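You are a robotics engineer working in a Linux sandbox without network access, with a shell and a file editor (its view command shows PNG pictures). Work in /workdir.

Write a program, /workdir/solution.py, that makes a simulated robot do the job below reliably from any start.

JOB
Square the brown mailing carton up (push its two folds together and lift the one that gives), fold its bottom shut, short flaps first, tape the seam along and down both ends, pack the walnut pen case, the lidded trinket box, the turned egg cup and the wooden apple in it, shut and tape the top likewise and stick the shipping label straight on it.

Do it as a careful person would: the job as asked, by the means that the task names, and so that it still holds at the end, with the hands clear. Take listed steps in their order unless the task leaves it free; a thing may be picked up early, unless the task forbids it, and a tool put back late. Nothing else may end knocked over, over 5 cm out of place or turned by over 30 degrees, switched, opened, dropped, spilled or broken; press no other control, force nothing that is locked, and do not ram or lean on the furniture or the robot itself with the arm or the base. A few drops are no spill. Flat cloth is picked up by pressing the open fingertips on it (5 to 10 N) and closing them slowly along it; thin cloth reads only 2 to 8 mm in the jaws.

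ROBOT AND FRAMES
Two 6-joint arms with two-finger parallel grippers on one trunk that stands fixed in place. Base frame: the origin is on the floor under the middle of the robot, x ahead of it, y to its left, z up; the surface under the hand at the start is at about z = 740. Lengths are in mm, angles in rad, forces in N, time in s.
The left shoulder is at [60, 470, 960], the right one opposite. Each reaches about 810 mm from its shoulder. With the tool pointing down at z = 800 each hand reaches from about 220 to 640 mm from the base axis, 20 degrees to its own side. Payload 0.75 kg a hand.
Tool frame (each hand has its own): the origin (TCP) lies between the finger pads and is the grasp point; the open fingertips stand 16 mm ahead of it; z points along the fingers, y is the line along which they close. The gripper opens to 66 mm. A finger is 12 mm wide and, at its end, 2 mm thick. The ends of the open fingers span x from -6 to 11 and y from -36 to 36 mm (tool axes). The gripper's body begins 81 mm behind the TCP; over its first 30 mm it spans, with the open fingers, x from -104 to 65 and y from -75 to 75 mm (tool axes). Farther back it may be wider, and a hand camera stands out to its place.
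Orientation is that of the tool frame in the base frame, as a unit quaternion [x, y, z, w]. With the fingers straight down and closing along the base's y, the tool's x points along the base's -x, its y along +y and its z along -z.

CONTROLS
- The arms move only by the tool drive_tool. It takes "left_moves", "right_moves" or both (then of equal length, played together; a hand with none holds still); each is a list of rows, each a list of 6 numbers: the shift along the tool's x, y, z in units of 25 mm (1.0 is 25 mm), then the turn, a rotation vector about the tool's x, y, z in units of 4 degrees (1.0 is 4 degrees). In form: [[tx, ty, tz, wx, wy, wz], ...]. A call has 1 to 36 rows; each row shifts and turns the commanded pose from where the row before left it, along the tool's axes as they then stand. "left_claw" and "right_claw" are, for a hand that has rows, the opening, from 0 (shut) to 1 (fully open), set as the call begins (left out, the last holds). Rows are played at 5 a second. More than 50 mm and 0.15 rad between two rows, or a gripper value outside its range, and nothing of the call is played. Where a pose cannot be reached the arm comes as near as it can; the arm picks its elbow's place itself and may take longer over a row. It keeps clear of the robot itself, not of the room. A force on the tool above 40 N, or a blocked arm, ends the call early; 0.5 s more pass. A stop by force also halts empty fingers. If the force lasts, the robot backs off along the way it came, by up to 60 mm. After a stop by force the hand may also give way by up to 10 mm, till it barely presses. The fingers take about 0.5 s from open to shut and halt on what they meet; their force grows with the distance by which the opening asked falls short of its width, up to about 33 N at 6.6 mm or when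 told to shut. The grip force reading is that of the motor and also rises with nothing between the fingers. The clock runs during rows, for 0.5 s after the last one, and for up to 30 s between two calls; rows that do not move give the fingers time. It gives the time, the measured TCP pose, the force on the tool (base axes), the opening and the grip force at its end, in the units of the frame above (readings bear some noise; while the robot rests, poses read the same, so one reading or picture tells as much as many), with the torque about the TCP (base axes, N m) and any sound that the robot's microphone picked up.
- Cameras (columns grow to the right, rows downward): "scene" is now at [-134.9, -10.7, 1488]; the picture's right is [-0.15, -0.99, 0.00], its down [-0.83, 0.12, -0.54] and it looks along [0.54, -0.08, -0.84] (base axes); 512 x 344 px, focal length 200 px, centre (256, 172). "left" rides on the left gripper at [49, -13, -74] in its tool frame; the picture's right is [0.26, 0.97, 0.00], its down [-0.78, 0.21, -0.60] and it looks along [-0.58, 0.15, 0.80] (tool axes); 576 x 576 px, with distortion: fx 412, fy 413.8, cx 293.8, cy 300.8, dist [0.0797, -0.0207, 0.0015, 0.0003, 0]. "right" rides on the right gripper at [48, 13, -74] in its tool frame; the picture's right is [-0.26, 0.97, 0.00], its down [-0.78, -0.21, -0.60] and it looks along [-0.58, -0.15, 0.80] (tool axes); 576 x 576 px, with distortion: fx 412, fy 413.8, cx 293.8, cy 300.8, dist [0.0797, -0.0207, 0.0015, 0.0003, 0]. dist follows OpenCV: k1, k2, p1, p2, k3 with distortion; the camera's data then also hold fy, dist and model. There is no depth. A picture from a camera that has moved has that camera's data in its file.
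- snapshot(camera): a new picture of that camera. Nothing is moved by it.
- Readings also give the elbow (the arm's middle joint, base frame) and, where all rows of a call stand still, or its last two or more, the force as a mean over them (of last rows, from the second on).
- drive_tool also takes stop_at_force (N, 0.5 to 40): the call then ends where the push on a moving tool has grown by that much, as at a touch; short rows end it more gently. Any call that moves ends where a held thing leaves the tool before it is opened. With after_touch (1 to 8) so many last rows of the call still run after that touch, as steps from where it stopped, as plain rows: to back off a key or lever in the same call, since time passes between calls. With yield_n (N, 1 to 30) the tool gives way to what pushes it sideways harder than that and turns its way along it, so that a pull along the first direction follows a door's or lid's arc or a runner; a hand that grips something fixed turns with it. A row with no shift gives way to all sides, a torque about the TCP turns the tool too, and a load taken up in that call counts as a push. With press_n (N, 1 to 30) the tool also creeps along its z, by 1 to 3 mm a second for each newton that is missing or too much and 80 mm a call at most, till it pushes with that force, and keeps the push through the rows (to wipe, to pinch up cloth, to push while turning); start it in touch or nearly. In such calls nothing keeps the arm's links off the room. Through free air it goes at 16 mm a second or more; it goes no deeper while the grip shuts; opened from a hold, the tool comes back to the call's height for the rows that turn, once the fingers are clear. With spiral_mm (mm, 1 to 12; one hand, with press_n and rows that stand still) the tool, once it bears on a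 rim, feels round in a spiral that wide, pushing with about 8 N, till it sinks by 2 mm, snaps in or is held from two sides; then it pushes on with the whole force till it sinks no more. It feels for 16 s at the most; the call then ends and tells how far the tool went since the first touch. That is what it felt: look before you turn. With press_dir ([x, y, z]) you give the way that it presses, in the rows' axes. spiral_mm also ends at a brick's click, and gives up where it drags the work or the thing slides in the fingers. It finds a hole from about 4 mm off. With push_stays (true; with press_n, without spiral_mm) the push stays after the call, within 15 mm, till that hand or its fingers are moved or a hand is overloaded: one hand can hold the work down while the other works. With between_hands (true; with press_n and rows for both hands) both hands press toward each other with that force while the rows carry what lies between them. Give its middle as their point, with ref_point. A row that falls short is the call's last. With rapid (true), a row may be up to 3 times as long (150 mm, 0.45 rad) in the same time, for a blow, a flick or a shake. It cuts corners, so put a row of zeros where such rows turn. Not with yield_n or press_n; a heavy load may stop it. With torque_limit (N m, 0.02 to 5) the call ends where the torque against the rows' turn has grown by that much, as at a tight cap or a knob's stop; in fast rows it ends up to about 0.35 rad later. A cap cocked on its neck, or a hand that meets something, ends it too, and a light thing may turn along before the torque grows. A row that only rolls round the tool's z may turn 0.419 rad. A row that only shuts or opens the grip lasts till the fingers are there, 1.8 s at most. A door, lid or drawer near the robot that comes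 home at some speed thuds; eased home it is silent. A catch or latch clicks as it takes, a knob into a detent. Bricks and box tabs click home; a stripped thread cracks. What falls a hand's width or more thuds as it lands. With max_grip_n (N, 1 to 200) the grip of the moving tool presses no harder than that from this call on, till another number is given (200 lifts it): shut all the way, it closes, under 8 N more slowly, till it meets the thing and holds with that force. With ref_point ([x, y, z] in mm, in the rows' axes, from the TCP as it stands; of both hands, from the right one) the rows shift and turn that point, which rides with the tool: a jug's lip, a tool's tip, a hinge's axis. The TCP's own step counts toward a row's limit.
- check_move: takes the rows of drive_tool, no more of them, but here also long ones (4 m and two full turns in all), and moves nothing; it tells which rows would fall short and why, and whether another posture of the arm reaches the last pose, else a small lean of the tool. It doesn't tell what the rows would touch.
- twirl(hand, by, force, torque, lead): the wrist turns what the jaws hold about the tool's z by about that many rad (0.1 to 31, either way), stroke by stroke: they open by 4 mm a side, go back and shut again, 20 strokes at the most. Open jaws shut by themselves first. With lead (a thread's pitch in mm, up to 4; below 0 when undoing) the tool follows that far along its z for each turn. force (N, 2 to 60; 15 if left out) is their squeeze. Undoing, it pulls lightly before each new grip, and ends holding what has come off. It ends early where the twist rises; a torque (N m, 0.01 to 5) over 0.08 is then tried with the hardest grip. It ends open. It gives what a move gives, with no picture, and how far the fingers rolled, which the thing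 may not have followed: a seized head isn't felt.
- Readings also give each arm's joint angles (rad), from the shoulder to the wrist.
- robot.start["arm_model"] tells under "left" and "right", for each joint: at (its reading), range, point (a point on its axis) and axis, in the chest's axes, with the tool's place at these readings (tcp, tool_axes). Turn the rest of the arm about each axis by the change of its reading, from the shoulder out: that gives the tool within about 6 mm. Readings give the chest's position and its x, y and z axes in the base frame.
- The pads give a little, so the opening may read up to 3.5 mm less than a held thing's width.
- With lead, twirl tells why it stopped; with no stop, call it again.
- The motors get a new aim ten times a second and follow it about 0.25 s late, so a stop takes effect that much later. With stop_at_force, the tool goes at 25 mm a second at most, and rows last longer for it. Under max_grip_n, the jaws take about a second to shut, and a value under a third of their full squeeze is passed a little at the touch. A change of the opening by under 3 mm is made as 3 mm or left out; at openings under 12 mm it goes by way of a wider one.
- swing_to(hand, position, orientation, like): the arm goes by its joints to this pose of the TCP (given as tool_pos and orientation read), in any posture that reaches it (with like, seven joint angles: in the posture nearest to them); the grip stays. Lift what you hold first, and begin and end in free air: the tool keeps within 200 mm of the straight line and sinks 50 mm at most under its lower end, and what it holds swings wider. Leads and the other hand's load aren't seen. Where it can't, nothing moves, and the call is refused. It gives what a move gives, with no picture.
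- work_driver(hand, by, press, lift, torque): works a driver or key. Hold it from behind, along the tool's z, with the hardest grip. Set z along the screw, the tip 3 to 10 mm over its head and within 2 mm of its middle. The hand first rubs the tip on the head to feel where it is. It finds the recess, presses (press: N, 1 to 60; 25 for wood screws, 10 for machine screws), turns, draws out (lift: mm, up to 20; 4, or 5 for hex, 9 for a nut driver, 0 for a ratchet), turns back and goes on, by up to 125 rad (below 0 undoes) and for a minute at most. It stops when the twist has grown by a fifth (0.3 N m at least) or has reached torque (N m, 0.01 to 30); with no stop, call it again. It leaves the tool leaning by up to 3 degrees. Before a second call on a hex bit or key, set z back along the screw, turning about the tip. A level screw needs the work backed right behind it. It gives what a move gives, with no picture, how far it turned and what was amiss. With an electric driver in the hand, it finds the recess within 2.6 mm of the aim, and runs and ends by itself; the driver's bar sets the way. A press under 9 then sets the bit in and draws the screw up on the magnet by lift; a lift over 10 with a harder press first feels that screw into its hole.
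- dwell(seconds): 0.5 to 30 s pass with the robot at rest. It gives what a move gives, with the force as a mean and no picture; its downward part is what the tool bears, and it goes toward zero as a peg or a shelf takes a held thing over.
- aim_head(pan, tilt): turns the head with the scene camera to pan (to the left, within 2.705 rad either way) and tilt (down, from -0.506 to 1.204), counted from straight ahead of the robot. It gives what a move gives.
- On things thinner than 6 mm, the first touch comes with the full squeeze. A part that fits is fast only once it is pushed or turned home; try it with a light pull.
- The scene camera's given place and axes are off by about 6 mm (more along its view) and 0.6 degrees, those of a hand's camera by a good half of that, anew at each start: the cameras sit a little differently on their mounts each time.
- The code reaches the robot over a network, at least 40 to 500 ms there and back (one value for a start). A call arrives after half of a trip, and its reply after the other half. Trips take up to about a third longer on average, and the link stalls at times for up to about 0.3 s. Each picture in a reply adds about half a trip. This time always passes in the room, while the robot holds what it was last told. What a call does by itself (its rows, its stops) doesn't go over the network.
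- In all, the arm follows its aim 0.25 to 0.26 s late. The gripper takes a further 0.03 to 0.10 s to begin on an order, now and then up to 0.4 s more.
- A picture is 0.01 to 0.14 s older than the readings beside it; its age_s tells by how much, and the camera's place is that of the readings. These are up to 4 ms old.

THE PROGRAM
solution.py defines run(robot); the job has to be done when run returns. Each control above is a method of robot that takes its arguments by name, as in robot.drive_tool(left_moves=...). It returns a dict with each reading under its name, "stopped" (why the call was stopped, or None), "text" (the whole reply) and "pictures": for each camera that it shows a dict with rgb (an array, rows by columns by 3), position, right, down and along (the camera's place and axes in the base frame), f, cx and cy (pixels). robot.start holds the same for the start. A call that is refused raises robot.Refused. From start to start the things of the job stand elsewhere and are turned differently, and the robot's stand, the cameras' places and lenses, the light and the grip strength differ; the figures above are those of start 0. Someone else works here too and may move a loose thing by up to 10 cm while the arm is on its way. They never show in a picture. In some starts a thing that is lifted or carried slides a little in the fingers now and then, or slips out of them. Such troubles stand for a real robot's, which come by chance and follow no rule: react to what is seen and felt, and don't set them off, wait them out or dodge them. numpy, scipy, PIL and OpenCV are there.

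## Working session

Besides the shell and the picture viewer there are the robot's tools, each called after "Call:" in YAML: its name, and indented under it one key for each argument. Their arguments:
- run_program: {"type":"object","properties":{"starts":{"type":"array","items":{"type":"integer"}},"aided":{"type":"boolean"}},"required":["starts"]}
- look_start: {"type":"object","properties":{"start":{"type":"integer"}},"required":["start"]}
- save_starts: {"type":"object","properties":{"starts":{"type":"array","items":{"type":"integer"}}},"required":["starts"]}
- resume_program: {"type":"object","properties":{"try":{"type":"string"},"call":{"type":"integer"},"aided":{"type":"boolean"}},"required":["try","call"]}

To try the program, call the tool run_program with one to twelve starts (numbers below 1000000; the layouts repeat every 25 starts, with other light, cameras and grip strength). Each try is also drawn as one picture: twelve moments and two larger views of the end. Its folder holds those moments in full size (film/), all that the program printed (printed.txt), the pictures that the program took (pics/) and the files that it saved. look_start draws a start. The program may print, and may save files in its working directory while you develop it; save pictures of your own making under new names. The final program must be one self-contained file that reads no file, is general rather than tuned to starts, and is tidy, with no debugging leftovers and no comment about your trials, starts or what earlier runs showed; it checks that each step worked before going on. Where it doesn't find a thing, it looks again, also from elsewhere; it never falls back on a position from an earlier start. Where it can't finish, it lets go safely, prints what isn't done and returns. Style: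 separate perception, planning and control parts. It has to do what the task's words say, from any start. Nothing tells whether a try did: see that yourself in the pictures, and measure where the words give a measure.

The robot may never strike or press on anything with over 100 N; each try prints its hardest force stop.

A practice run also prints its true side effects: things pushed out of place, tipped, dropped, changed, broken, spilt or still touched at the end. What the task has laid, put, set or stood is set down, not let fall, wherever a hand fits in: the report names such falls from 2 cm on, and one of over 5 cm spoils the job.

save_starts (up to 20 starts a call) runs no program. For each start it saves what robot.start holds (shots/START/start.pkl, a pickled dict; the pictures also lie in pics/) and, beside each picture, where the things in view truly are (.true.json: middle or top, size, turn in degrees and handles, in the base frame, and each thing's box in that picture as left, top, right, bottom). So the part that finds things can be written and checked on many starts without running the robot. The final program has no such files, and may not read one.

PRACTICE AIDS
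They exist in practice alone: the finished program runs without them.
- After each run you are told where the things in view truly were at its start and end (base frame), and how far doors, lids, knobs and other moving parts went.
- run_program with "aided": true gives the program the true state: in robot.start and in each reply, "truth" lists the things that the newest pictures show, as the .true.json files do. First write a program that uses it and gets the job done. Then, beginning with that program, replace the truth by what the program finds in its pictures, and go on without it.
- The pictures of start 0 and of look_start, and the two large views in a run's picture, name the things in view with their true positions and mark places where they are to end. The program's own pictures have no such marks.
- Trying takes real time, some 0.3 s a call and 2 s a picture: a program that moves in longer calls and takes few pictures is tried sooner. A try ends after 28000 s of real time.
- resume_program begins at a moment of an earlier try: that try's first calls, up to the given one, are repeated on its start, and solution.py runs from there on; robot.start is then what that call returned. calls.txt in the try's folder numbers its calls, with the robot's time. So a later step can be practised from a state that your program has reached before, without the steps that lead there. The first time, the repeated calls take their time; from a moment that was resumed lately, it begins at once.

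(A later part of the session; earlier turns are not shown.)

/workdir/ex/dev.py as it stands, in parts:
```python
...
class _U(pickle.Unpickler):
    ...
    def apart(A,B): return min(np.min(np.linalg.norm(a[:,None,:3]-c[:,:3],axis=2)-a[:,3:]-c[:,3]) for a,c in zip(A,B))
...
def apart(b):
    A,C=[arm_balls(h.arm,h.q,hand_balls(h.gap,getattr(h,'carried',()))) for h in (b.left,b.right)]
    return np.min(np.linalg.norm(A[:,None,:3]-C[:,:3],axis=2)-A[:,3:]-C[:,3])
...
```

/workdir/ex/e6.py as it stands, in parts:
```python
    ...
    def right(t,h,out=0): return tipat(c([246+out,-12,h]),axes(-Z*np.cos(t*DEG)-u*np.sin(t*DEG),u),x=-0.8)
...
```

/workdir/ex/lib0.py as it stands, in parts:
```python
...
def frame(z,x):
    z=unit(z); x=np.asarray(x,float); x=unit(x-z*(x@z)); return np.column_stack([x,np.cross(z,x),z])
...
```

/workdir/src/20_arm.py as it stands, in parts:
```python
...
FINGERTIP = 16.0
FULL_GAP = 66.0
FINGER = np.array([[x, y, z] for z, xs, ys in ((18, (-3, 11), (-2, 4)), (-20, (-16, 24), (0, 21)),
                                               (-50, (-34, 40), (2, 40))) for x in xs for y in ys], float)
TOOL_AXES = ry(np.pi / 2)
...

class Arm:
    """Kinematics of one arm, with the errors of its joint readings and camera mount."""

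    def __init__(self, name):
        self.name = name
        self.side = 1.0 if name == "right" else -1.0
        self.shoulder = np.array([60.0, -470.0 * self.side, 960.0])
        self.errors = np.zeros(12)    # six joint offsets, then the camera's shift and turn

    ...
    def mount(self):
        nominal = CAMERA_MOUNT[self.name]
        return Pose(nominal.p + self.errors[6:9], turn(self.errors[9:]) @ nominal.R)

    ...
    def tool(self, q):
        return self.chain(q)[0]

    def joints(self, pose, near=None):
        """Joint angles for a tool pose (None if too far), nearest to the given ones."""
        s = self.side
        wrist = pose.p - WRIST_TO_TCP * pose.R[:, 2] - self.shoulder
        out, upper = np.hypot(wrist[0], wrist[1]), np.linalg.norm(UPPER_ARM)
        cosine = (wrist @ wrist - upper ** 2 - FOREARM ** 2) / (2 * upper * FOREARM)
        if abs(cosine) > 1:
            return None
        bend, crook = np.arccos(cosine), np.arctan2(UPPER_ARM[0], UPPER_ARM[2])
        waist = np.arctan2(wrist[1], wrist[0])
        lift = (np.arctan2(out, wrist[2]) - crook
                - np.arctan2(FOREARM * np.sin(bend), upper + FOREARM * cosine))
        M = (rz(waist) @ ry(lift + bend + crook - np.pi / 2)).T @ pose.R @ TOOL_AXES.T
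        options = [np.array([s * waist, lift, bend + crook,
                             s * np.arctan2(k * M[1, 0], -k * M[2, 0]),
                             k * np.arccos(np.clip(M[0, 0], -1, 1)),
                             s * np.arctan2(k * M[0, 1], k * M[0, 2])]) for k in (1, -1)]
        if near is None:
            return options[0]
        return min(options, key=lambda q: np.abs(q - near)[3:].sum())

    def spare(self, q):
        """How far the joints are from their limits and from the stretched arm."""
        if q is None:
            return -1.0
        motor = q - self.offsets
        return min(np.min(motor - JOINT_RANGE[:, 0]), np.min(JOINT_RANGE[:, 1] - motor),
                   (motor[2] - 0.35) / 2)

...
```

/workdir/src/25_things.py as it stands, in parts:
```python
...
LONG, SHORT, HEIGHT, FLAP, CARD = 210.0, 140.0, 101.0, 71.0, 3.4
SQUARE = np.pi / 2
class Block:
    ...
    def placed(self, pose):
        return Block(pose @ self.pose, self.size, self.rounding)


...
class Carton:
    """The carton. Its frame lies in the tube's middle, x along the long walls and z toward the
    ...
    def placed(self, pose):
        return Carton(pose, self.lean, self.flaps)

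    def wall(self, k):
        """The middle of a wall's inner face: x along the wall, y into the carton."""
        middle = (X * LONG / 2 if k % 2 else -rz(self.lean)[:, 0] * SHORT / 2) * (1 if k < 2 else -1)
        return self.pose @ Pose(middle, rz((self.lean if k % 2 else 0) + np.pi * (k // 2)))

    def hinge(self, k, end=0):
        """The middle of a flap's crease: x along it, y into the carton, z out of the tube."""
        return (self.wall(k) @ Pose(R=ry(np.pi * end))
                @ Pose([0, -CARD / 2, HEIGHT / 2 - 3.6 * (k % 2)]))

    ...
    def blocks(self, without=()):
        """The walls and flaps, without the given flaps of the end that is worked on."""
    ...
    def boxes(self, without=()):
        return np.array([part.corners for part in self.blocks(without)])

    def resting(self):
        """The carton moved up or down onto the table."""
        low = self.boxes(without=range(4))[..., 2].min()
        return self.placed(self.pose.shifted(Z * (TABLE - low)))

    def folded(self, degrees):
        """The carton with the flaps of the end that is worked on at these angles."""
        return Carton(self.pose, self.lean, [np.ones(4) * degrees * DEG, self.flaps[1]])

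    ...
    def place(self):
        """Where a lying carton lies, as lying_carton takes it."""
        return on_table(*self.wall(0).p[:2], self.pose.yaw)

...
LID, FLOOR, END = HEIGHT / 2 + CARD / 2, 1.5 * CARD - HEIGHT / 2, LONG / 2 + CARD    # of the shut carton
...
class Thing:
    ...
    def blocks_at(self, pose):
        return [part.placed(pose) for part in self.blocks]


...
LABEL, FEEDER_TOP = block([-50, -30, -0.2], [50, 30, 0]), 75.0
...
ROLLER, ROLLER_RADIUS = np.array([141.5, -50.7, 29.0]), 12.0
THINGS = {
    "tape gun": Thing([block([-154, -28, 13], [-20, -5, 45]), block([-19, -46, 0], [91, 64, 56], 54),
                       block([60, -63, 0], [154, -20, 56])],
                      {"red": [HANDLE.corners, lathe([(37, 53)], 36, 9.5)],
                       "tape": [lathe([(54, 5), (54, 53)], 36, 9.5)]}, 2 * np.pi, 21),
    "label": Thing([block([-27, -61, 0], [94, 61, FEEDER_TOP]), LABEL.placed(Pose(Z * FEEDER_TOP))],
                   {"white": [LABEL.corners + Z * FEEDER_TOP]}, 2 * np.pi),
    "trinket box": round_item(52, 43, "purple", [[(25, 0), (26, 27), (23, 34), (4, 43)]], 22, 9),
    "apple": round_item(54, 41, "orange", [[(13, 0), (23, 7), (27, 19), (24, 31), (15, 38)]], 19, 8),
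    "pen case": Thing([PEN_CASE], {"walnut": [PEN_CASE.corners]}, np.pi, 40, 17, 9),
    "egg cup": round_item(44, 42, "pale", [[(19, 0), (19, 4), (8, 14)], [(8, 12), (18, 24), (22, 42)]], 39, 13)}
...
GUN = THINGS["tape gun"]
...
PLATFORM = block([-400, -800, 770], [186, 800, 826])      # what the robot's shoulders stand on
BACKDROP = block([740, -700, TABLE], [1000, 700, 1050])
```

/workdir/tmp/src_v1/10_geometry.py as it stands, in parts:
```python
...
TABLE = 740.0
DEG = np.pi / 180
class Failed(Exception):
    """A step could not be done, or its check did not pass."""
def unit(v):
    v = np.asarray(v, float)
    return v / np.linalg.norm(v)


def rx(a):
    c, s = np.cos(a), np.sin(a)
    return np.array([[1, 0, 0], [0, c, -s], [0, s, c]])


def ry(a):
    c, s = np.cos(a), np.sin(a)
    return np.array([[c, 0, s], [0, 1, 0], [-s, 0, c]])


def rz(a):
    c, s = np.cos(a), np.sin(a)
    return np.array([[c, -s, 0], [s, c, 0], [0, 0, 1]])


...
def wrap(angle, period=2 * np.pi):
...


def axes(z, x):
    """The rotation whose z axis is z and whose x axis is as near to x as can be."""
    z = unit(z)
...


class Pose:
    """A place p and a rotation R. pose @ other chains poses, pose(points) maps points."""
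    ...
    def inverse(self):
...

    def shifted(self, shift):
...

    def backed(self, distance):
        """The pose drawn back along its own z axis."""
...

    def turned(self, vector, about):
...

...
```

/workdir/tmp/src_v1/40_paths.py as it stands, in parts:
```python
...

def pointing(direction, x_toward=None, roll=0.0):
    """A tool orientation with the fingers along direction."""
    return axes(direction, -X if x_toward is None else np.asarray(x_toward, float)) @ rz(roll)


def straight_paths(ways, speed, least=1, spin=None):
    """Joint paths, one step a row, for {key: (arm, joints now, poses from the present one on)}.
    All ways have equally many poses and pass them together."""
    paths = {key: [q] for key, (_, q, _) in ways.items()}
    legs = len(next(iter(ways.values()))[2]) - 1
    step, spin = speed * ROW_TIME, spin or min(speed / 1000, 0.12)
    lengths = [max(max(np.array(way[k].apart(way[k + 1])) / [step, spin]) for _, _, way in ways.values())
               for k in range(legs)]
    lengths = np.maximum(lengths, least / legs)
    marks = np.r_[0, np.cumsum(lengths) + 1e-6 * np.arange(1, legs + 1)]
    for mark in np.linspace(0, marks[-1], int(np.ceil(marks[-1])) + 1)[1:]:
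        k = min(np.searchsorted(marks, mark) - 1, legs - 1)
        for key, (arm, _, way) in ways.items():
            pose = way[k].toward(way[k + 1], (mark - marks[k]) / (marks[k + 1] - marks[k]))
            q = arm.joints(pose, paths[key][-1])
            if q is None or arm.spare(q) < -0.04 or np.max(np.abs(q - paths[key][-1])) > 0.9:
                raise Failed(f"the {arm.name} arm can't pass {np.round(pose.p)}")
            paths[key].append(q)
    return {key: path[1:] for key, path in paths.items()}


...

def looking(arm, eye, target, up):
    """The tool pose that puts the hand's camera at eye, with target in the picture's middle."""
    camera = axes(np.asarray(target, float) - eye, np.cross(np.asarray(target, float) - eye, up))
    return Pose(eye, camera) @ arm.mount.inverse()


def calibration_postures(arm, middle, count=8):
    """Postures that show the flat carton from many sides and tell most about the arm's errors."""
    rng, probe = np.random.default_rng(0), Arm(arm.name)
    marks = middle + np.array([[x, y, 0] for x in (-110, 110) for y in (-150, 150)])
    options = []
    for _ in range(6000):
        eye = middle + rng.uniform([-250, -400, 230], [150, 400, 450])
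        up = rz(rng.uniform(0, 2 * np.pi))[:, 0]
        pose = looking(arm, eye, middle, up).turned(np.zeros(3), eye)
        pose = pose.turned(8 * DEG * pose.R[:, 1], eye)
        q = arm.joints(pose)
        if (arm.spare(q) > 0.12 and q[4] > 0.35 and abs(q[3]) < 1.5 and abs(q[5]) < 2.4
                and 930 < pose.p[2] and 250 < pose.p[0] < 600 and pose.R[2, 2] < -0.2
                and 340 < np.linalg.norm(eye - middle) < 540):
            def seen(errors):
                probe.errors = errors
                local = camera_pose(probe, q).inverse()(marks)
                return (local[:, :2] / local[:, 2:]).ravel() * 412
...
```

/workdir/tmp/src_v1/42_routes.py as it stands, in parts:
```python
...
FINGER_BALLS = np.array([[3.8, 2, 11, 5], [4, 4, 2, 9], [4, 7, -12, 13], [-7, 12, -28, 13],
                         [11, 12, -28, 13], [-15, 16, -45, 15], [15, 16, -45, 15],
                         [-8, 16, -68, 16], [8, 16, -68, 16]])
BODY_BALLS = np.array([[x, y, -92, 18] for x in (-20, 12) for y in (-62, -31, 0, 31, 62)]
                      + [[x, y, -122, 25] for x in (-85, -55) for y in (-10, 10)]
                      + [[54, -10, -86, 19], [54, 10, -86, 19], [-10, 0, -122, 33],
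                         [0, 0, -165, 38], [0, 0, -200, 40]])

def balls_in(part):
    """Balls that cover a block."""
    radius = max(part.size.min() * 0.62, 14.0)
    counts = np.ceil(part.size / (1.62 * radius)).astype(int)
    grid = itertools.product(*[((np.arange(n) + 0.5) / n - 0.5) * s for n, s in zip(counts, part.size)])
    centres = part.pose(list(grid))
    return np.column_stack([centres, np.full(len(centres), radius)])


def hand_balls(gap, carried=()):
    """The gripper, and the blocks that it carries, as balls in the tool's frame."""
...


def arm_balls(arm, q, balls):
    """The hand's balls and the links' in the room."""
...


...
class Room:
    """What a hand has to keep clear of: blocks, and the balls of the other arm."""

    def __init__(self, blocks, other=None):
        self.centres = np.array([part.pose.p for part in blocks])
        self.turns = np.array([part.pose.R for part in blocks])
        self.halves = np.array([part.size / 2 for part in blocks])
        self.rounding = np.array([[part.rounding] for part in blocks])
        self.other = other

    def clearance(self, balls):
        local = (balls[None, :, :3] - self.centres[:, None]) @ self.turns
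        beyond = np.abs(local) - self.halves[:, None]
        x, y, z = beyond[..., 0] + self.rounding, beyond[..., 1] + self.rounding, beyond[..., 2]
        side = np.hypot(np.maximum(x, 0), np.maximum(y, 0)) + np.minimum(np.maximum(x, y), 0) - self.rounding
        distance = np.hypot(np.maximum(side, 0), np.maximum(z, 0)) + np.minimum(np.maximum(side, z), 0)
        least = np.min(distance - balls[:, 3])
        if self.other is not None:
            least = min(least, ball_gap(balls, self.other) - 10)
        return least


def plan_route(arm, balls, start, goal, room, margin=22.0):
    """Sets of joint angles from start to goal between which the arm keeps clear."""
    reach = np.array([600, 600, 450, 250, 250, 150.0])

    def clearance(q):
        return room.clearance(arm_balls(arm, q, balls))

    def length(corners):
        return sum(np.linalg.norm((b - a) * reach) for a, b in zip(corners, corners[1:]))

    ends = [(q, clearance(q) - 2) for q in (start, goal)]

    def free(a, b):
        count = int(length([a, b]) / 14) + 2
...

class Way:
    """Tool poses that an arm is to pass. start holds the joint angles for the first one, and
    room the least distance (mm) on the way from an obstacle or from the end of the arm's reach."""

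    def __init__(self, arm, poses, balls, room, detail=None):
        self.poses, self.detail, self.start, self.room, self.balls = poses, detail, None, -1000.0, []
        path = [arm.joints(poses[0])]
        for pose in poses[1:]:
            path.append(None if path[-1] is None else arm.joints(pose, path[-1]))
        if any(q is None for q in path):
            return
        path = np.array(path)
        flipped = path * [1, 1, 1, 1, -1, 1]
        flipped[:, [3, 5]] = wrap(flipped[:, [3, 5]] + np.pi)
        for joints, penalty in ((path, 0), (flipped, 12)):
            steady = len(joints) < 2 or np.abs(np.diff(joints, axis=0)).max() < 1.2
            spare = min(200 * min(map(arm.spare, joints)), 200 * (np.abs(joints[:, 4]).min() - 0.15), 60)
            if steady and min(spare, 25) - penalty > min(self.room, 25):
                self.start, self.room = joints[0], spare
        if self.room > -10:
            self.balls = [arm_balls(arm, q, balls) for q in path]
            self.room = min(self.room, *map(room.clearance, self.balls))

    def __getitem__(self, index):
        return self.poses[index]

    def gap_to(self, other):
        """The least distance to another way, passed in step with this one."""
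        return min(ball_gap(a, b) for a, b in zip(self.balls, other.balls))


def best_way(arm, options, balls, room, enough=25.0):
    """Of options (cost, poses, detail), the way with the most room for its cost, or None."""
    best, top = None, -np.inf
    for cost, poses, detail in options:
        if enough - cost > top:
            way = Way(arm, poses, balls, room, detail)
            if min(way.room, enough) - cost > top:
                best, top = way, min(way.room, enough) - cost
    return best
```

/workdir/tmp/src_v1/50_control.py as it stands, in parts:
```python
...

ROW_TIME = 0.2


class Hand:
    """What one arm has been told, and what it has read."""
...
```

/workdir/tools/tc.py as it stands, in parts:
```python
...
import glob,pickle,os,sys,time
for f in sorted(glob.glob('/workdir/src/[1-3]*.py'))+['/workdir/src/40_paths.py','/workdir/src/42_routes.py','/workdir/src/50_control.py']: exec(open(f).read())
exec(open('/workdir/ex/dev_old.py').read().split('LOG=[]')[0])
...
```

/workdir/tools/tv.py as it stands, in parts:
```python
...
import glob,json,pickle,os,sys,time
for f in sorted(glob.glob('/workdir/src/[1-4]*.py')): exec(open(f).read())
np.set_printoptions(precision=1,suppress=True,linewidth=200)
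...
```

View /workdir/tmp/m.png

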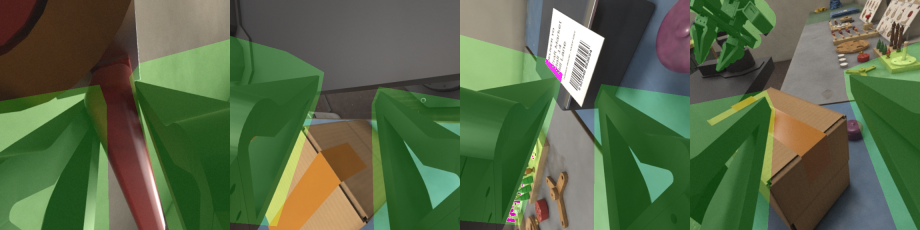

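```bash
cd /workdir && python3 - <<'E'
p='src/20_arm.py'; s=open(p).read()
s=s.replace("(-20, (-16, 24), (0, 21))","(-20, (-15, 22), (0, 17))").replace("(-50, (-34, 40), (2, 40))","(-50, (-28, 32), (2, 32))")
open(p,'w').write(s)
p='src/42_routes.py'; s=open(p).read()
s=s.replace('''    """What a hand has to keep clear of: blocks, and the balls of the other arm."""''','''    """What has to be kept clear of: blocks, and the balls of an arm."""''')
s=s.replace('''def plan_route(arm, balls, start, goal, room, margin=22.0):
    """Sets of joint angles from start to goal between which the arm keeps clear."""
    reach = np.array([600, 600, 450, 250, 250, 150.0])

    def clearance(q):
        return''','''def plan_route(arm, balls, start, goal, room, upright=None, margin=22.0):
    """Sets of joint angles from start to goal between which the arm keeps clear, and keeps the
    direction upright (in the tool's frame) pointing up."""
    reach = np.array([600, 600, 450, 250, 250, 150.0])

    def clearance(q):
        if upright is not None and arm.tool(q).R[2] @ upright < np.cos(35 * DEG):
            return -100.0
        return''')
a=s.index('class Way:')
s=s[:a]+'''class Way:
    """Poses that an arm's tool is to pass with the fingers gap apart. start holds the joint
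    angles for the first one. room is the least distance (mm) on the way from an obstacle, from
    the end of the arm's reach, or between the gripper's body and the table."""

    def __init__(self, arm, poses, gap, balls, room, cost=0.0, detail=None):
        self.arm, self.poses, self.gap, self.cost, self.detail = arm, poses, gap, cost, detail
        self.start, self.room, self.balls, path = None, -1000.0, [], []
        for pose in poses:
            path.append(arm.joints(pose, path[-1] if path else None))
            if path[-1] is None:
                return
        path = np.array(path)
        flipped = path * [1, 1, 1, 1, -1, 1]
        flipped[:, [3, 5]] = wrap(flipped[:, [3, 5]] + np.pi)
        for joints, penalty in ((path, 0), (flipped, 12)):
            steady = len(joints) < 2 or np.abs(np.diff(joints, axis=0)).max() < 1.2
            spare = min(200 * min(map(arm.spare, joints)), 200 * (np.abs(joints[:, 4]).min() - 0.15), 60)
            if steady and min(spare, 25) - penalty > min(self.room, 25):
                self.start, self.room = joints[0], spare
        if self.room > -10:
            self.balls = [arm_balls(arm, q, balls) for q in path]
            body = np.concatenate([each[FINGERS:FINGERS + len(BODY_BALLS)] for each in self.balls])
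            self.room = min(self.room, room.clearance(np.concatenate(self.balls)),
                            np.min(body[:, 2] - body[:, 3]) - TABLE)

    def __getitem__(self, index):
        return self.poses[index]


def best_way(arm, options, gap, room, carried=(), enough=25.0):
    """Of options (cost, poses, detail), the way with the most room for its cost, or None."""
    best, top, balls = None, -np.inf, hand_balls(gap, carried)
    for cost, poses, detail in options:
        if enough - cost > top:
            way = Way(arm, poses, gap, balls, room, cost, detail)
            if way.room > 0 and min(way.room, enough) - cost > top:
                best, top = way, min(way.room, enough) - cost
    return best
'''
s=s.replace('''

def balls_in(part):''','''FINGERS = 2 * len(FINGER_BALLS)


def balls_in(part):''').replace(''']])
FINGERS''',''']])
FINGERS''')
open(p,'w').write(s)
p='src/40_paths.py'; s=open(p).read()
a=s.index('def pointing'); b=s.index('def straight_paths')
s=s[:a]+'ROW_TIME = 0.2\n\n\n'+s[b:]
s=s.replace("==\n\n\nROW_TIME","==\n\nROW_TIME")
s=s.replace("pose = looking(arm, eye, middle, up).turned(np.zeros(3), eye)\n        pose = pose.turned(8 * DEG * pose.R[:, 1], eye)","pose = looking(arm, eye, middle, up, 8 * DEG)")
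s=s.replace('''def looking(arm, eye, target, up):
    """The tool pose that puts the hand's camera at eye, with target in the picture's middle."""
    camera = axes(np.asarray(target, float) - eye, np.cross(np.asarray(target, float) - eye, up))
    return Pose(eye, camera) @ arm.mount.inverse()
''','''def looking(arm, eye, target, up, above):
    """The tool pose that puts the hand's camera at eye, with target that angle above the
    picture's middle, where the fingers hide less."""
    pose = Pose(eye, axes(target - eye, np.cross(target - eye, up))) @ arm.mount.inverse()
    return pose.turned(above * pose.R[:, 1], eye)
''')
open(p,'w').write(s)
E
cat > src/44_poses.py <<'E'
# ======================================================================================
# Planning: where the tool stands against the things (angles in degrees)
# ======================================================================================

WORK = Pose([365, -65, TABLE], rz(-45 * DEG))                    # where both hands reach the carton
TIPPED = Pose([390, -130, TABLE], rz(-68 * DEG) @ rx(-SQUARE))   # where it lies while it is turned over
PARKED = {"left": np.array([0.15, -0.15, 1.6, 0, 1.6, 0]), "right": np.array([0, -0.15, 1.6, 0, 1.6, 0])}
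SIGNS = (1, -1)


def tip_at(point, R, x=3.8, y=0.0, z=FINGERTIP):
    """The tool pose with orientation R whose spot (x, y, z) lies at point."""
    return Pose(point - R @ [x, y, z], R)


def edge_at(point, R, depth, sign=-1):
    """As tip_at, for the fingers' edge that faces sign * x, depth behind the tips."""
    return tip_at(point, R, 3.8 + sign * (4.6 + 0.36 * depth), z=FINGERTIP - depth)


def stop_pose(place, out, height):
    """The shut fingers on the table, as a stop for the flat carton's left fold."""
    return tip_at(place([-LONG / 2 - 1 - out, -36, height]), place.R @ ry(-30 * DEG) @ axes(-Z, -Y), y=-2)


def fold_pose(place, lean, over=None):
    """The open fingers' edges on the right fold, leaning over it by over."""
    over = np.interp(lean, [10, 60, 78], [10, -5, -10]) if over is None else over
    fold = [LONG / 2 + 1 + SHORT * np.cos(lean * DEG), -10, 4.3 + SHORT * np.sin(lean * DEG)]
    return edge_at(place(fold), place.R @ ry((20 - over) * DEG) @ axes(-Z, X), np.interp(lean, [2, 60], [7, 12]))


def tips_on_flap(carton, k, angle, spot, R, face=-1, y=0.0):
    """The fingertips on a flap's outer (face -1) or inner face, at spot (along, from the crease)."""
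    flap = carton.flap(k, 0, angle * DEG)
    normal = face * flap.R[:, 1]
    room = CARD / 2 + 4.6 * abs(normal @ R[:, 0]) + (0 if y else 2 * abs(normal @ R[:, 1]))
    return tip_at(flap([spot[0], 0, spot[1]]) + room * normal, R, y=y)


def flap_stroke(carton, k, along, stages, toward, y=0.0):
    """Poses that fold a flap in by its outer face, from stages (angle, distance from the crease,
    lean of the tool). toward is the way of the tool's x in the crease's frame."""
    return [tips_on_flap(carton, k, angle, (along, distance),
                         carton.hinge(k).R @ rx(lean * DEG) @ axes(-Z, toward), y=y)
            for angle, distance, lean in stages]


def flap_pinch(carton, k, angle, spot, side, sign):
    """The tips on both faces of a flap, coming from its free edge (side 0) or its +x end (90)."""
    z = ry(side * DEG) @ -Z
    return carton.flap(k, 0, angle * DEG) @ tip_at([spot[0], 0, spot[1]], axes(z, sign * np.cross(Y, z)))


def carry_path(carton, goal, lift, steps=7):
    """The carton's poses on its way to goal, its lowest corner lift above the table meanwhile."""
    corners = carton.placed(Pose()).boxes().reshape(-1, 3)
    between = [carton.pose.toward(goal.pose, share) for share in np.linspace(0, 1, steps)]
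    return ([carton.pose] + [pose.shifted(Z * (TABLE + lift - pose(corners)[:, 2].min())) for pose in between]
            + [goal.pose])


GUN_GRIP = tip_at(np.array([-40, -17, 13]), axes(-Z, X))
GUN_IN_HAND = GUN.blocks_at(GUN_GRIP.inverse())


def gun_lift(pose):
    """The tool's poses that lift the lying gun: its handle first, so that it doesn't twist."""
    raised = [(pose @ GUN_GRIP).turned(pose.R[:, 1] * a * DEG, pose([150, 0, 0])) for a in (0, 15, 30)]
    return raised + [raised[-1].shifted(45 * Z)]


def roller_pose(carton, x, z, rise):
    """The tool's pose that holds the gun's roller at (x, 0, z) of the carton, the handle rise
    above the carton's -x."""
    R = carton.pose.R @ ry(rise * DEG) @ axes(-Y, X)
    return Pose(carton.pose([x, 0, z]) - R @ ROLLER, R) @ GUN_GRIP


def label_pinch(pose, sign):
    """The tips on the end of the label that hangs over its feeder."""
    return pose @ tip_at(np.array([-30, 0, FEEDER_TOP]), ry(28 * DEG) @ axes(X, sign * Y))


def label_descent(pose, sign):
    """The tool's poses that bring the label's far end down first, then the rest, to pose."""
    return [pose @ tip_at(np.array([50 - 80 * np.cos(a), 0, 2 + 80 * np.sin(a)]), ry(25 * DEG) @ axes(X, sign * Y))
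            for a in np.array([40, 30, 20, 10, 3]) * DEG]


def alike(pose, symmetry):
    """The poses in which a thing stands just as in this one."""
    return [pose @ Pose(R=rz(a)) for a in np.arange(0, 2 * np.pi - 1e-6, symmetry or 15 * DEG)]


def grips(thing, tilts):
    """(cost, the tool's pose in the thing's frame) for the ways to hold an item, cheapest first."""
    options = [(0.12 * tilt + 0.12 * abs(along) + (sign < 0) * 0.1,
                tip_at(np.array([along, 0, thing.hold]), ry(sign * tilt * DEG) @ axes(-Z, X),
                       z=FINGERTIP - thing.depth))
               for tilt in tilts for sign in SIGNS[:1 + (tilt > 0)]
               for along in ((0, 25, -25) if thing.symmetry else (0,))]
    return sorted(options, key=lambda option: option[0])


E
cat > src/46_planner.py <<'E'
# ======================================================================================
# Planning: the hands' ways for each part of the job
# ======================================================================================


class Planner:
    """Chooses ways for the two arms among the given blocks. Raises Failed where there is none."""

    def __init__(self, left, right, blocks):
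        self.left, self.right, self.blocks = left, right, [PLATFORM, BACKDROP, *blocks]

    def way(self, what, arms, options, gap, parts=(), carried=(), enough=25.0):
        """The best of options (cost, poses, detail) for one of the arms, clear of parts too."""
        room, options = Room(self.blocks + list(parts)), list(options)
        ways = [best_way(arm, options, gap, room, carried, enough) for arm in arms]
        if not any(ways):
            raise Failed(f"there is no room or reach to {what}")
        return max(filter(None, ways), key=lambda way: min(way.room, enough) - way.cost)

    def viewing(self, arms, target, distance, directions, parts):
        """A pose from which a hand's camera sees target, in one of the directions from it."""
        ways = []
        for arm in arms:
            options = [(k, [looking(arm, target + distance * unit(direction), target, up, 22 * DEG)], None)
                       for k, direction in enumerate(directions) for up in (Z, X, -X, Y, -Y)
                       if abs(unit(direction) @ up) < 0.95]
            ways.append(best_way(arm, options, FULL_GAP, Room(self.blocks + parts), enough=40))
        if not any(ways):
            raise Failed("there is no place to look from")
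        return max(filter(None, ways), key=lambda way: min(way.room, 40) - way.cost)

    # ---- the carton

    def sliding(self, start, goal):
        """The open fingertips on the flat carton, from start to goal."""
        spots = [tip_at(np.array([SHORT / 2, 0, 10]), axes(-Z, sign * Y)) for sign in SIGNS]
        return self.way("slide the carton", [self.right, self.left],
                        [(0, [(start @ spot).backed(60), start @ spot, goal @ spot], None) for spot in spots],
                        FULL_GAP)

    def squaring(self, place):
        """The ways of the hand that stops the left fold and of the one that lifts the right."""
        stop = [stop_pose(place, 8, 70), stop_pose(place, 2, 2), stop_pose(place, 2, 2).backed(170)]
        first = fold_pose(place, 2).shifted(8 * place.R[:, 0])
        lift = ([first.shifted(70 * Z), first] + [fold_pose(place, lean) for lean in (25, 50, 78)]
                + [fold_pose(place, lean, 58) for lean in (78, 110, 145)])
        return (self.way("stop the left fold", [self.left], [(0, stop, None)], 0),
                self.way("lift the right fold", [self.right], [(0, lift, None)], FULL_GAP))

    def standing_up(self, carton):
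        """A pinch of the lying carton's upper wall that stands it at the place of work."""
        goal = carton.placed(WORK).resting()
        path, options = carry_path(carton, goal, 45), []
        for sign in SIGNS:
            grip = carton.placed(Pose()).hinge(2) @ Pose([0, 0, -3], axes(-Z, sign * X))
            first = carton.pose @ grip
            across = unit(np.cross(Z, first.R[:, 2]))
            approach = [first.backed(back).turned(across * dip * DEG, first.backed(back)(FINGERTIP * Z))
                        for back, dip in ((105, 30), (50, 18))]
            options.append((0, approach + [pose @ grip for pose in path] + [(goal.pose @ grip).backed(100)], goal))
        return self.way("stand the carton up", [self.right], options, 56)

    def tipping(self, carton):
        """The two hands' ways that clasp the carton's ends and lay it on its side. Their detail is
        the outward direction of the wall at each pose."""
        path, ways = carry_path(carton, carton.placed(TIPPED).resting(), 22), []
        for arm, end in ((self.left, -1), (self.right, 1)):
            options = []
            for roll, first, last in itertools.product(range(0, 360, 30), *[(0, -14, 14)] * 2):
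                tilts = np.interp(np.arange(len(path)), [1, len(path) - 2], [first, last]) * DEG
                toward = rx(roll * DEG) @ Y
                poses = [pose @ tip_at(np.array([end * END, -24, 26]),
                                       axes(np.sin(tilt) * toward - end * np.cos(tilt) * X, toward),
                                       x=3.8 + 4.6 * np.clip(tilt / 0.1, -1, 1))
                         for pose, tilt in zip(path, tilts)]
                options.append((0.1 * abs(first - last), [poses[0].backed(25)] + poses + [poses[-1].backed(25)],
                                [end * pose.R[:, 0] for pose in path]))
            ways.append(self.way("tip the carton over", [arm], options, 36))
        return ways

    def spreading(self, carton):
        """The ways that push both long flaps out from inside."""
        ways = []
        for arm, k, along in ((self.left, 2, 45), (self.right, 0, -45)):
            options = []
            for side in (0, 10, 20):
                R = carton.hinge(k).R @ ry(side * np.sign(along) * DEG) @ rx(20 * DEG) @ axes(-Z, Y)
                poses = [tips_on_flap(carton, k, angle, (along, 55), R, 1) for angle in np.linspace(22, -100, 9)]
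                options.append((0.2 * side, [poses[0].shifted(45 * Z)] + poses, None))
            ways.append(self.way("spread the flaps", [arm], options, 0, carton.blocks(without=[k])))
        return ways

    def raising(self, carton):
        """The pinches that bring the spread long flaps upright again."""
        ways = []
        for arm, k in ((self.left, 2), (self.right, 0)):
            options = []
            for sign, side in itertools.product(SIGNS, (30, 15, 45)):
                poses = [flap_pinch(carton, k, angle, (50, FLAP - 24), side, sign)
                         for angle in np.linspace(carton.flaps[0, k] / DEG, 10, 9)]
                options.append((0.3 * abs(side - 30), [poses[0].backed(50)] + poses, None))
            ways.append(self.way("raise the flaps", [arm], options, 26, carton.blocks(without=[k])))
        return ways

    def folding_short(self, carton):
        """The strokes that fold both short flaps: the left with shut fingers, the right with one
        of its open ones, so that it ends as a wedge between the flaps."""
        angles, parts = (-25, -10, 10, 30, 50, 70, 92), carton.blocks(without=[1, 3])
        shut, spread = [], []
        for sign, most in itertools.product(SIGNS, (80, 70, 60)):
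            stages = zip(angles, (52, 50, 48, 47, 46, 44, 42), np.minimum((80, 80, 75, 58, 46, 42, 42), most))
            shut.append((0.5 * (80 - most), flap_stroke(carton, 3, 22, stages, sign * X), None))
            stages = zip(angles, (58, 58, 58, 59, 60, 62, 63), np.minimum((80, 80, 72, 55, 36, 16, 0), most))
            spread.append((0.5 * (80 - most), flap_stroke(carton, 1, -22, stages, sign * X, sign * 34), None))
        parts = [part for part in parts if part.size[0] > SHORT + 10]
        return (self.way("fold the near short flap", [self.left], shut, 0, parts),
                self.way("fold the far short flap", [self.right], spread, FULL_GAP, parts))

    def pinching_long(self, carton):
        """The left hand's pinch on the end of its long flap, which folds that over the short ones."""
        options = []
        for side, sign in itertools.product((90, 70, 55), SIGNS):
            spot = ry(side * DEG) @ [0, 0, -26] + [LONG / 2 - 2.5, 0, FLAP - 14 * (side / 90) ** 2]
            poses = [flap_pinch(carton, 2, angle, spot[::2], side, sign)
                     for angle in np.linspace(carton.flaps[0, 2] / DEG, 64, 9)]
            options.append((0.1 * (90 - side), [poses[0].backed(45)] + poses + [poses[-1].backed(45)], None))
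        return self.way("pinch the long flap", [self.left], options, 24)

    def pushing_long(self, carton):
        """The right hand's stroke that folds the other long flap."""
        angles = np.linspace(min(carton.flaps[0, 0] / DEG, 30) - 16, 92, 9)
        stages = list(zip(angles, np.linspace(56, 52, 9), np.clip(85 - angles, 10, 36)))
        return self.way("fold the long flap", [self.right],
                        [(0, flap_stroke(carton, 0, -55, stages, sign * Y), None) for sign in SIGNS], 24)

    def pressing_long(self, carton):
        """The left hand's stroke that presses its half folded long flap home."""
        angles = np.linspace(15, 91, 7)
        stages = list(zip(angles, [54] * 7, np.clip(85 - angles, 5, 45)))
        return self.way("press the long flap", [self.left],
                        [(0, flap_stroke(carton, 2, 60, stages, sign * X), None) for sign in SIGNS], 0)

    def holding_shut(self, carton):
        """The left hand's way down on both long flaps, a finger on each."""
        R = carton.pose.R @ ry(-15 * DEG) @ axes(-Z, -X)
        return self.way("hold the flaps down", [self.left],
                        [(0, [tip_at(carton.pose([-72, 0, LID + z]), R) for z in (68, 39, 27, 14, 0)], None)], FULL_GAP)

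    def holding_aside(self, carton):
        """The left hand's way down on its long flap, out of the gun's path."""
        pose = tip_at(carton.pose([-60, 58, LID]), carton.pose.R @ rx(-35 * DEG) @ axes(-Z, -Y), x=-0.8)
        return self.way("hold the carton", [self.left], [(0, [pose.shifted(25 * Z), pose], None)], 40)

    # ---- tape and label

    def taking_gun(self, pose):
        lift = gun_lift(pose)
        return self.way("take the tape gun", [self.right], [(0, [lift[0].backed(110)] + lift, None)], 50)

    def taping(self, carton):
        """The gun's way over the carton. Its detail is the handle's rise on the near wall."""
        out = END + ROLLER_RADIUS
        over = [(out + 15, 0, 100), (out, -4, 120), (out, 50, 120), (85, 64, 90), (85, 64, 50), (-90, 64, 50)]
        options = [(0.3 * rise, [roller_pose(carton, *stage) for stage in
                                 over + [(-out, 45, rise), (-out, -4, rise), (-out, -4, 62), (-out - 50, 10, 62)]], rise)
                   for rise in (20, 28, 36)]
        return self.way("tape the seam", [self.right], options, GUN.width, carried=GUN_IN_HAND)

    def labelling(self, pose, carton):
        """The ways that take the label and bring it down, and that of the hand that presses it.
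        Their detail is the label's pose on the carton."""
        plans = []
        for (arm, other), sign, heading, side in itertools.product(
                ((self.left, self.right), (self.right, self.left)), SIGNS, (0, np.pi), SIGNS):
            goal, pinch = carton.pose @ Pose([0, 33 * side, LID], rz(heading)), label_pinch(pose, sign)
            descent = label_descent(goal, sign)
            take = [pinch.backed(70), pinch, pinch.shifted(pose.R @ [-10, 0, 20]), pinch.shifted(pose.R @ [-60, 0, 90])]
            presses = [[goal @ tip_at(np.array([x, 0, z]), ry(15 * DEG) @ axes(-Z, turned * X))
                        for x, z in ((38, 30), (38, 0), (-40, 0))] for turned in SIGNS]
            try:
                ways = (self.way("", [arm], [(0, take, goal)], 30, carton.blocks(), enough=15),
                        self.way("", [arm], [(0, [descent[0].shifted(25 * Z)] + descent + [descent[-1].backed(90)], goal)], 8),
                        self.way("", [other], [(0, poses, goal) for poses in presses], 30))
            except Failed:
                continue
            plans.append((sum(min(way.room, 25) - 10 * (way.start[4] < 0) for way in ways) + side, ways))
        if not plans:
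            raise Failed("there is no room or reach to move the label")
        return max(plans, key=lambda plan: plan[0])[1]

    # ---- the items

    def moving(self, thing, pose, goals, parts, tilts, height=45):
        """The ways that take an item at pose and set it at the best of goals (cost, pose).
        Their detail is the item's pose."""
        room, best, top = Room(self.blocks + parts), None, -np.inf
        goals = [(cost, each) for cost, goal in goals for each in alike(goal, thing.symmetry)]
        for (cost, grip), arm in itertools.product(grips(thing, tilts), (self.right, self.left)):
            if 24 - cost - goals[0][0] <= top:
                break
            options = ((0, [(each @ grip).backed(105), each @ grip, (each @ grip).shifted(45 * Z)], each)
                       for each in alike(pose, thing.symmetry))
            take = best_way(arm, options, min(thing.width + 18, FULL_GAP), room, enough=12)
            if take:
                options = ((extra, [(each @ grip).shifted(height * Z), each @ grip, (each @ grip).backed(height + 20)], each)
                           for extra, each in goals if arm.may_reach(each.p))
                put = best_way(arm, options, thing.width + 8, room, enough=12)
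                if put and put.start[4] * take.start[4] > 0:
                    score = min(take.room, 12) + min(put.room, 12) - cost - put.cost
                    if score > top:
                        best, top = (take, put), score
        return best

    def raking(self, thing, pose, parts):
        """The way of open fingers that draw a long item nearer by its far edge."""
        room, options = Room(self.blocks + parts), []
        for each, tilt, sign, distance in itertools.product(alike(pose, np.pi), (25, 33, 41, 48), SIGNS, (130, 100, 70, 45)):
            pull, nearer = -distance * each.R[:, 1], min(np.linalg.norm(each.p - arm.shoulder) for arm in (self.left, self.right))
            gain = nearer - min(np.linalg.norm(each.p + pull - arm.shoulder) for arm in (self.left, self.right))
            if gain > 0.5 * distance and room.clearance(balls_in(thing.blocks[0].placed(each.shifted(pull)))) > 5:
                edge = edge_at(each([0, 20, 26]), each.R @ rx(tilt * DEG) @ axes(-Z, sign * Y), 18, -sign)
                behind = edge.shifted(12 * each.R[:, 1])
                options.append((0.3 * tilt - 0.15 * gain + 10, [behind.shifted(60 * Z), behind, edge.shifted(pull),
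                                                               behind.shifted(pull + 60 * Z)], each.shifted(pull)))
        return self.way("draw the item nearer", [self.right, self.left], options, FULL_GAP, parts)


E
python3 - <<'E'
p='/workdir/src/20_arm.py'; s=open(p).read()
s=s.replace('''    def spare(self, q):''','''    def may_reach(self, point):
        return np.linalg.norm(point - self.shoulder) < 800

    def spare(self, q):''')
open(p,'w').write(s)
E
cat > tools/slots.py <<'E'
import glob,time
for f in sorted(glob.glob('/workdir/src/[1-4]*.py')): exec(open(f).read())
np.set_printoptions(precision=1,suppress=True,linewidth=200)
L,R=Arm('left'),Arm('right'); P=Planner(L,R,[])
def rep(n,f,*a):
    t=time.time()
    try:
        w=f(*a); w=w if isinstance(w,(list,tuple)) else [w]; print(n,[(x.arm.name[0],round(x.room),round(x.cost,1),'neg'*bool(x.start[4]<0)) for x in w],'%.1fs'%(time.time()-t))
    except Failed as e: print(n,e)
for fl in (0,90):
    c=Carton(WORK,flaps=[[0]*4,[fl*DEG]*4]).resting(); print(c.pose.p)
    for n in 'folding_short pinching_long pushing_long pressing_long holding_shut holding_aside taping'.split(): rep(n,getattr(P,n),c)
    if not fl: rep('tip',P.tipping,c.folded(90)); rep('stand2',P.standing_up,c.folded(90).placed(TIPPED).resting().over())
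rep('spread',P.spreading,c); c=c.folded(np.array([-55,0,-55,0])); rep('raise',P.raising,c)
for order in (("pen case","trinket box","egg cup","apple"),("pen case","apple","egg cup","trinket box")):
  parts=c.blocks(); print(order)
  for n in order:
    s={"pen case":(0,-17,0),"trinket box":(0,-18,26),"egg cup":(31,33,0),"apple":(-35,36,0)}[n]; th=THINGS[n]; g=c.pose@Pose(np.array(s)+Z*FLOOR)
    for arm in (L,R):
        out=[]
        for cost,grip in grips(th,(0,8,14,20,28)):
            if abs(grip([0,0,16-th.depth])[0])>10: continue
            w=best_way(arm,[(0,[(e@grip).shifted(130*Z),e@grip,(e@grip).backed(150)],e) for e in alike(g,th.symmetry)],th.width+8,Room(P.blocks+parts[:-1] if n[0]=='t' else P.blocks+parts),enough=12)
            if w: out.append((round(np.arctan2(-grip.R[0,2],-grip.R[2,2])/DEG),round(w.room),round((w.detail.yaw-c.pose.yaw)/DEG)))
        print(' ',n,arm.name,out)
    parts=parts+th.blocks_at(g)
E
python3 tools/slots.py
```

```text
[365.  -65.  861.8]
folding_short [('l', 14, 0.0, ''), ('r', 8, 0.0, '')] 0.0s
pinching_long [('l', 35, 0.0, '')] 0.0s
pushing_long [('r', 42, 0, '')] 0.0s
pressing_long [('l', 44, 0, '')] 0.0s
holding_shut [('l', 60, 0, '')] 0.0s
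holding_aside [('l', 60, 0, '')] 0.0s
taping there is no room or reach to tape the seam
tip [('l', 22, 1.4, 'neg'), ('r', 28, 0.0, '')] 0.3s
stand2 there is no room or reach to stand the carton up
[365.  -65.  792.2]
folding_short [('l', 14, 5.0, ''), ('r', 8, 0.0, '')] 0.0s
pinching_long [('l', 1, 3.5, '')] 0.0s
pushing_long [('r', 44, 0, '')] 0.0s
pressing_long [('l', 60, 0, '')] 0.0s
holding_shut [('l', 60, 0, '')] 0.0s
holding_aside [('l', 60, 0, '')] 0.0s
taping there is no room or reach to tape the seam
spread [('l', 39, 0.0, ''), ('r', 39, 0.0, '')] 0.0s
raise [('l', 25, 4.5, ''), ('r', 25, 4.5, 'neg')] 0.0s
('pen case', 'trinket box', 'egg cup', 'apple')
  pen case left []
  pen case right []
  trinket box left [(14, 2, 135), (20, 7, 120), (28, 3, 135)]
  trinket box right [(0, 15, -105), (8, 15, 75), (-8, 17, -105), (14, 15, 75), (-14, 9, -120), (20, 6, 45), (28, 2, 30)]
  egg cup left []
  egg cup right [(-14, 2, 60), (28, 4, -120)]
  apple left []
  apple right []
('pen case', 'apple', 'egg cup', 'trinket box')
  pen case left []
  pen case right []
  apple left []
  apple right []
  egg cup left []
  egg cup right [(-14, 2, 60), (28, 0, -120)]
  trinket box left [(14, 2, 135), (20, 7, 120), (28, 3, 135)]
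  trinket box right [(0, 13, -105), (8, 12, 75), (-8, 12, -105), (14, 12, 75), (-14, 9, -60), (20, 3, 45), (28, 1, 30)]
```

```bash
cd /workdir && cat > tools/why.py <<'E'
def why(arm,poses,gap,blocks,carried=()):
    q=None; out=[]
    for P in poses:
        q=arm.joints(P,q)
        if q is None: out.append('far'); continue
        B=arm_balls(arm,q,hand_balls(gap,carried)); d=np.array([[Room([b]).clearance(x[None]) for x in B] for b in blocks]); i,j=np.unravel_index(d.argmin(),d.shape)
        out.append('q%s sp%.0f blk%d ball%d %.0f low%.0f'%(np.round(q,1),200*arm.spare(q),i,j,d[i,j],(B[18:,2]-B[18:,3]).min()-TABLE))
    print('\n'.join(out))
E
cat > tmp/t.py <<'E'
exec(open('/workdir/tools/slots.py').read().split('for fl in')[0]); exec(open('/workdir/tools/why.py').read())
c=Carton(WORK).resting(); out=END+12
print('tape'); why(R,[roller_pose(c,*s) for s in [(out + 15, 0, 100), (out, -4, 120), (out, 50, 120), (85, 64, 90), (85, 64, 50), (-90, 64, 50),(-out,45,20),(-out,-4,20),(-out,-4,62),(-out-50,10,62)]],21,P.blocks,GUN_IN_HAND)
c2=c.folded(90).placed(TIPPED).resting().over(); goal=c2.placed(WORK).resting(); path=carry_path(c2,goal,45)
for sign in SIGNS:
    grip = c2.placed(Pose()).hinge(2) @ Pose([0, 0, -3], axes(-Z, sign * X)); print('stand',sign); why(R,[p@grip for p in path[::2]],56,P.blocks)
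c=goal.folded(np.array([-55,0,-55,0]))
for n,s in (("pen case",(0,-17,0)),("apple",(-35,36,0))):
  th=THINGS[n]; g=c.pose@Pose(np.array(s)+Z*FLOOR); print(n); why(R,[g@Pose(R=rz(a*DEG))@grips(th,(0,))[0][1] for a in (0,90,180,270)],th.width+8,c.blocks())
E
python3 tmp/t.py
```

```text
tape
q[ 0.4  0.2  2.2  2.6  0.8 -2.6] sp94 blk1 ball50 167 low97
q[ 0.3  0.3  2.1  2.5  1.  -2.2] sp112 blk1 ball37 153 low89
q[ 0.3  0.2  2.1  2.4  0.8 -2.1] sp129 blk1 ball50 154 low143
q[ 0.6 -0.   2.1  2.8  0.5 -2.9] sp35 blk1 ball52 218 low162
q[ 1.   0.   2.2  0.4 -0.6 -1.1] sp180 blk0 ball27 211 low167
q[ 1.5  0.3  1.8  1.  -0.8 -1.6] sp148 blk0 ball58 127 low167
q[ 1.6  0.6  1.6  1.1 -1.  -2.1] sp123 blk0 ball56 93 low150
q[ 1.6  0.7  1.6  1.1 -1.1 -1.9] sp104 blk0 ball27 46 low101
q[ 1.5  0.3  1.9  0.9 -0.9 -1.2] sp155 blk0 ball58 71 low98
q[ 1.6  0.4  1.7  1.1 -0.9 -1.3] sp139 blk0 ball58 49 low112
stand 1
q[ 1.2  0.6  2.4 -2.3  1.4 -1.7] sp130 blk0 ball36 19 low65
q[ 1.1  0.2  2.3 -2.2  0.9 -2.2] sp155 blk0 ball23 100 low160
q[ 1.   0.2  1.9 -0.8  0.5  2.5] sp101 blk0 ball23 172 low227
q[ 0.9  0.6  1.2 -0.1  1.1  1.8] sp84 blk0 ball37 187 low237
q[0.9 1.  0.7 0.  1.4 1.7] sp39 blk0 ball37 148 low167
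stand -1
q[ 1.2  0.6  2.4 -2.3  1.4  1.4] sp130 blk0 ball36 19 low65
q[ 1.1  0.2  2.3 -2.2  0.9  1. ] sp155 blk0 ball22 98 low160
q[ 1.   0.2  1.9 -0.8  0.5 -0.6] sp152 blk0 ball22 169 low227
q[ 0.9  0.6  1.2 -0.1  1.1 -1.3] sp84 blk0 ball37 187 low237
q[ 0.9  1.   0.7 -0.   1.4 -1.4] sp39 blk0 ball37 148 low167
pen case
q[ 0.9  0.7  1.5 -0.   1.  -1.4] sp98 blk10 ball28 -9 low98
q[ 0.9  0.7  1.5 -0.   0.9 -3. ] sp12 blk1 ball29 -5 low98
q[0.9 0.7 1.5 0.  1.  1.7] sp98 blk4 ball28 -9 low98
q[0.9 0.7 1.4 0.  1.  0.1] sp96 blk1 ball32 -7 low98
apple
q[ 1.   0.9  1.1 -0.   1.2 -1.4] sp61 blk7 ball23 -16 low101
q[ 1.   0.9  1.1 -0.   1.1 -2.9] sp22 blk7 ball33 -15 low101
q[1.  0.9 1.1 0.  1.1 1.8] sp62 blk7 ball22 -16 low101
q[1.  0.9 1.  0.  1.2 0.2] sp58 blk7 ball29 -13 low101
```

```bash
cd /workdir && python3 - <<'E'
p='src/42_routes.py'; s=open(p).read()
a=s.index('        self.start, self.room, self.balls, path = None'); b=s.index('    def __getitem__')
s=s[:a]+'''        self.start, self.room, self.balls, chosen = None, -1000.0, [], None
        first = arm.joints(poses[0])
        for penalty in () if first is None else (0, 12):
            path = [other_wrist(first) if penalty else first]
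            while len(path) < len(poses) and path[-1] is not None:
                path.append(arm.joints(poses[len(path)], path[-1]))
            if path[-1] is None:
                return
            if len(path) < 2 or np.abs(np.diff(path, axis=0)).max() < 1.3:
                spare = min(200 * min(min(arm.spare(q), abs(q[4]) - 0.15) for q in path), 60)
                if min(spare, 25) - penalty > min(self.room, 25):
                    chosen, self.start, self.room = path, path[0], spare
            if self.room > 13:
                break
        if self.room > 0:
            self.balls = [arm_balls(arm, q, balls) for q in chosen]
            body = np.concatenate([each[FINGERS:FINGERS + len(BODY_BALLS)] for each in self.balls])
            self.room = min(self.room, room.clearance(np.concatenate(self.balls)),
                            np.min(body[:, 2] - body[:, 3]) - TABLE)

'''+s[b:]
open(p,'w').write(s)
p='src/20_arm.py'; s=open(p).read()
a=s.index('        options = [np.array([s * waist'); b=s.index('    def may_reach')
s=s[:a]+'''        q = np.array([s * waist, lift, bend + crook, s * np.arctan2(M[1, 0], -M[2, 0]),
                      np.arccos(np.clip(M[0, 0], -1, 1)), s * np.arctan2(M[0, 1], M[0, 2])])
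        return q if near is None else min(q, other_wrist(q), key=lambda q: np.abs(q - near)[3:].sum())

'''+s[b:]
s=s.replace('''class Arm:''','''def other_wrist(q):
    """The joint angles that give the same tool pose with the wrist bent the other way."""
    return np.array([*q[:3], wrap(q[3] + np.pi), -q[4], wrap(q[5] + np.pi)])


class Arm:''')
open(p,'w').write(s)
p='src/44_poses.py'; s=open(p).read()
s=s.replace("lift, steps=7)","lift, steps=9)")
open(p,'w').write(s)
E
python3 tools/slots.py | grep -E "tap|stand|tip"
cat > tmp/t.py <<'E'
exec(open('/workdir/tools/slots.py').read().split('for fl in')[0])
c=Carton(WORK,flaps=[[-55*DEG,0,-55*DEG,0],[SQUARE]*4]).resting(); room=Room(P.blocks+c.blocks())
for n in ('apple','egg cup'):
  th=THINGS[n]
  for arm in (L,R):
    print(n,arm.name,'x -60..60')
    for y in (40,33,20,0,-20,-35):
        row=[]
        for x in range(-60,61,15):
            g=c.pose@Pose([x,y,FLOOR]); best=(0,0)
            for cost,grip in grips(th,(0,8,14,20,28)):
                w=best_way(arm,[(0,[(e@grip).shifted(130*Z),e@grip],e) for e in alike(g,0)],th.width+8,room,enough=12)
                if w and min(w.room,8)>min(best[0],8)+1: best=(round(w.room),round(np.arctan2(-grip.R[0,2],-grip.R[2,2])/DEG))
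            row.append('%2d/%-3d'%best if best[0] else '  .   ')
        print('%4d'%y,*row)
th=THINGS['pen case']
for y in (-10,-17,-25,-33,-42,17,30,42):
    print('pen',y,[(round(w.room),round(np.arctan2(-grip.R[0,2],-grip.R[2,2])/DEG),round(grip([0,0,7])[0])) for cost,grip in grips(th,(0,8)) for w in [best_way(R,[(0,[(e@grip).shifted(130*Z),e@grip],e) for e in alike(c.pose@Pose([0,y,FLOOR]),np.pi)],48,room,enough=12)] if w])
E
python3 tmp/t.py
```

```text
taping there is no room or reach to tape the seam
tip [('l', 22, 0.0, 'neg'), ('r', 28, 0.0, '')] 0.4s
stand2 there is no room or reach to stand the carton up
taping [('r', 18, 10.8, 'neg')] 0.0s
apple left x -60..60
  40   .      .      .      .      .      .      .      .      .   
  33   .      .      .      .     2/28    .      .      .      .   
  20   .      .      .     2/14   2/20    .      .      .      .   
   0   .      .      .     3/8     .      .      .      .      .   
 -20   .      .      .     2/14   2/20   2/20    .      .      .   
 -35   .      .      .     3/14   4/28   4/28   4/28    .      .   
apple right x -60..60
  40   .      .     3/28  10/14  10/14  10/14   3/28    .      .   
  33   .     1/28   2/28   8/8    8/8    8/8    2/28   1/28    .   
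  20   .     2/20   3/-8  10/8   10/8   10/8    3/-8   2/20    .   
   0   .     1/-8   6/0    8/0    8/0    8/0    6/0    1/-8    .   
 -20   .     2/20   3/-8  10/8    9/8    8/8    3/-8   2/20    .   
 -35   .     1/28   4/28   7/8    7/8    5/20   4/28   1/28    .   
egg cup left x -60..60
  40   .      .      .      .      .      .      .      .      .   
  33   .      .      .      .     4/28    .      .      .      .   
  20   .      .      .      .     4/20   3/28   2/28    .      .   
   0   .      .      .    10/8   13/14  10/20  10/20   5/28   5/28 
 -20   .      .      .     3/14   4/20   4/20   3/28   3/28    .   
 -35   .      .      .     2/20   4/28   4/28    .      .      .   
egg cup right x -60..60
  40   .      .     3/28   7/-8   7/-8   8/14   3/28    .      .   
  33   .      .     4/28  10/8   10/8   10/8    4/28    .      .   
  20  2/-20  6/-14  6/-8   8/0    8/0    8/0    6/-8   6/-14  2/-20
   0  6/-20  9/-14  8/0   14/0   18/0   12/0    8/0    9/-14  6/-20
 -20  2/-20  6/-14  6/-8   8/0    8/0    9/8    6/-8   6/-14  2/-20
 -35   .      .     4/28   8/8    8/8   10/-8   4/28    .      .   
pen -10 []
pen -17 []
pen -25 []
pen -33 []
pen -42 []
pen 17 []
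pen 30 []
pen 42 []
```

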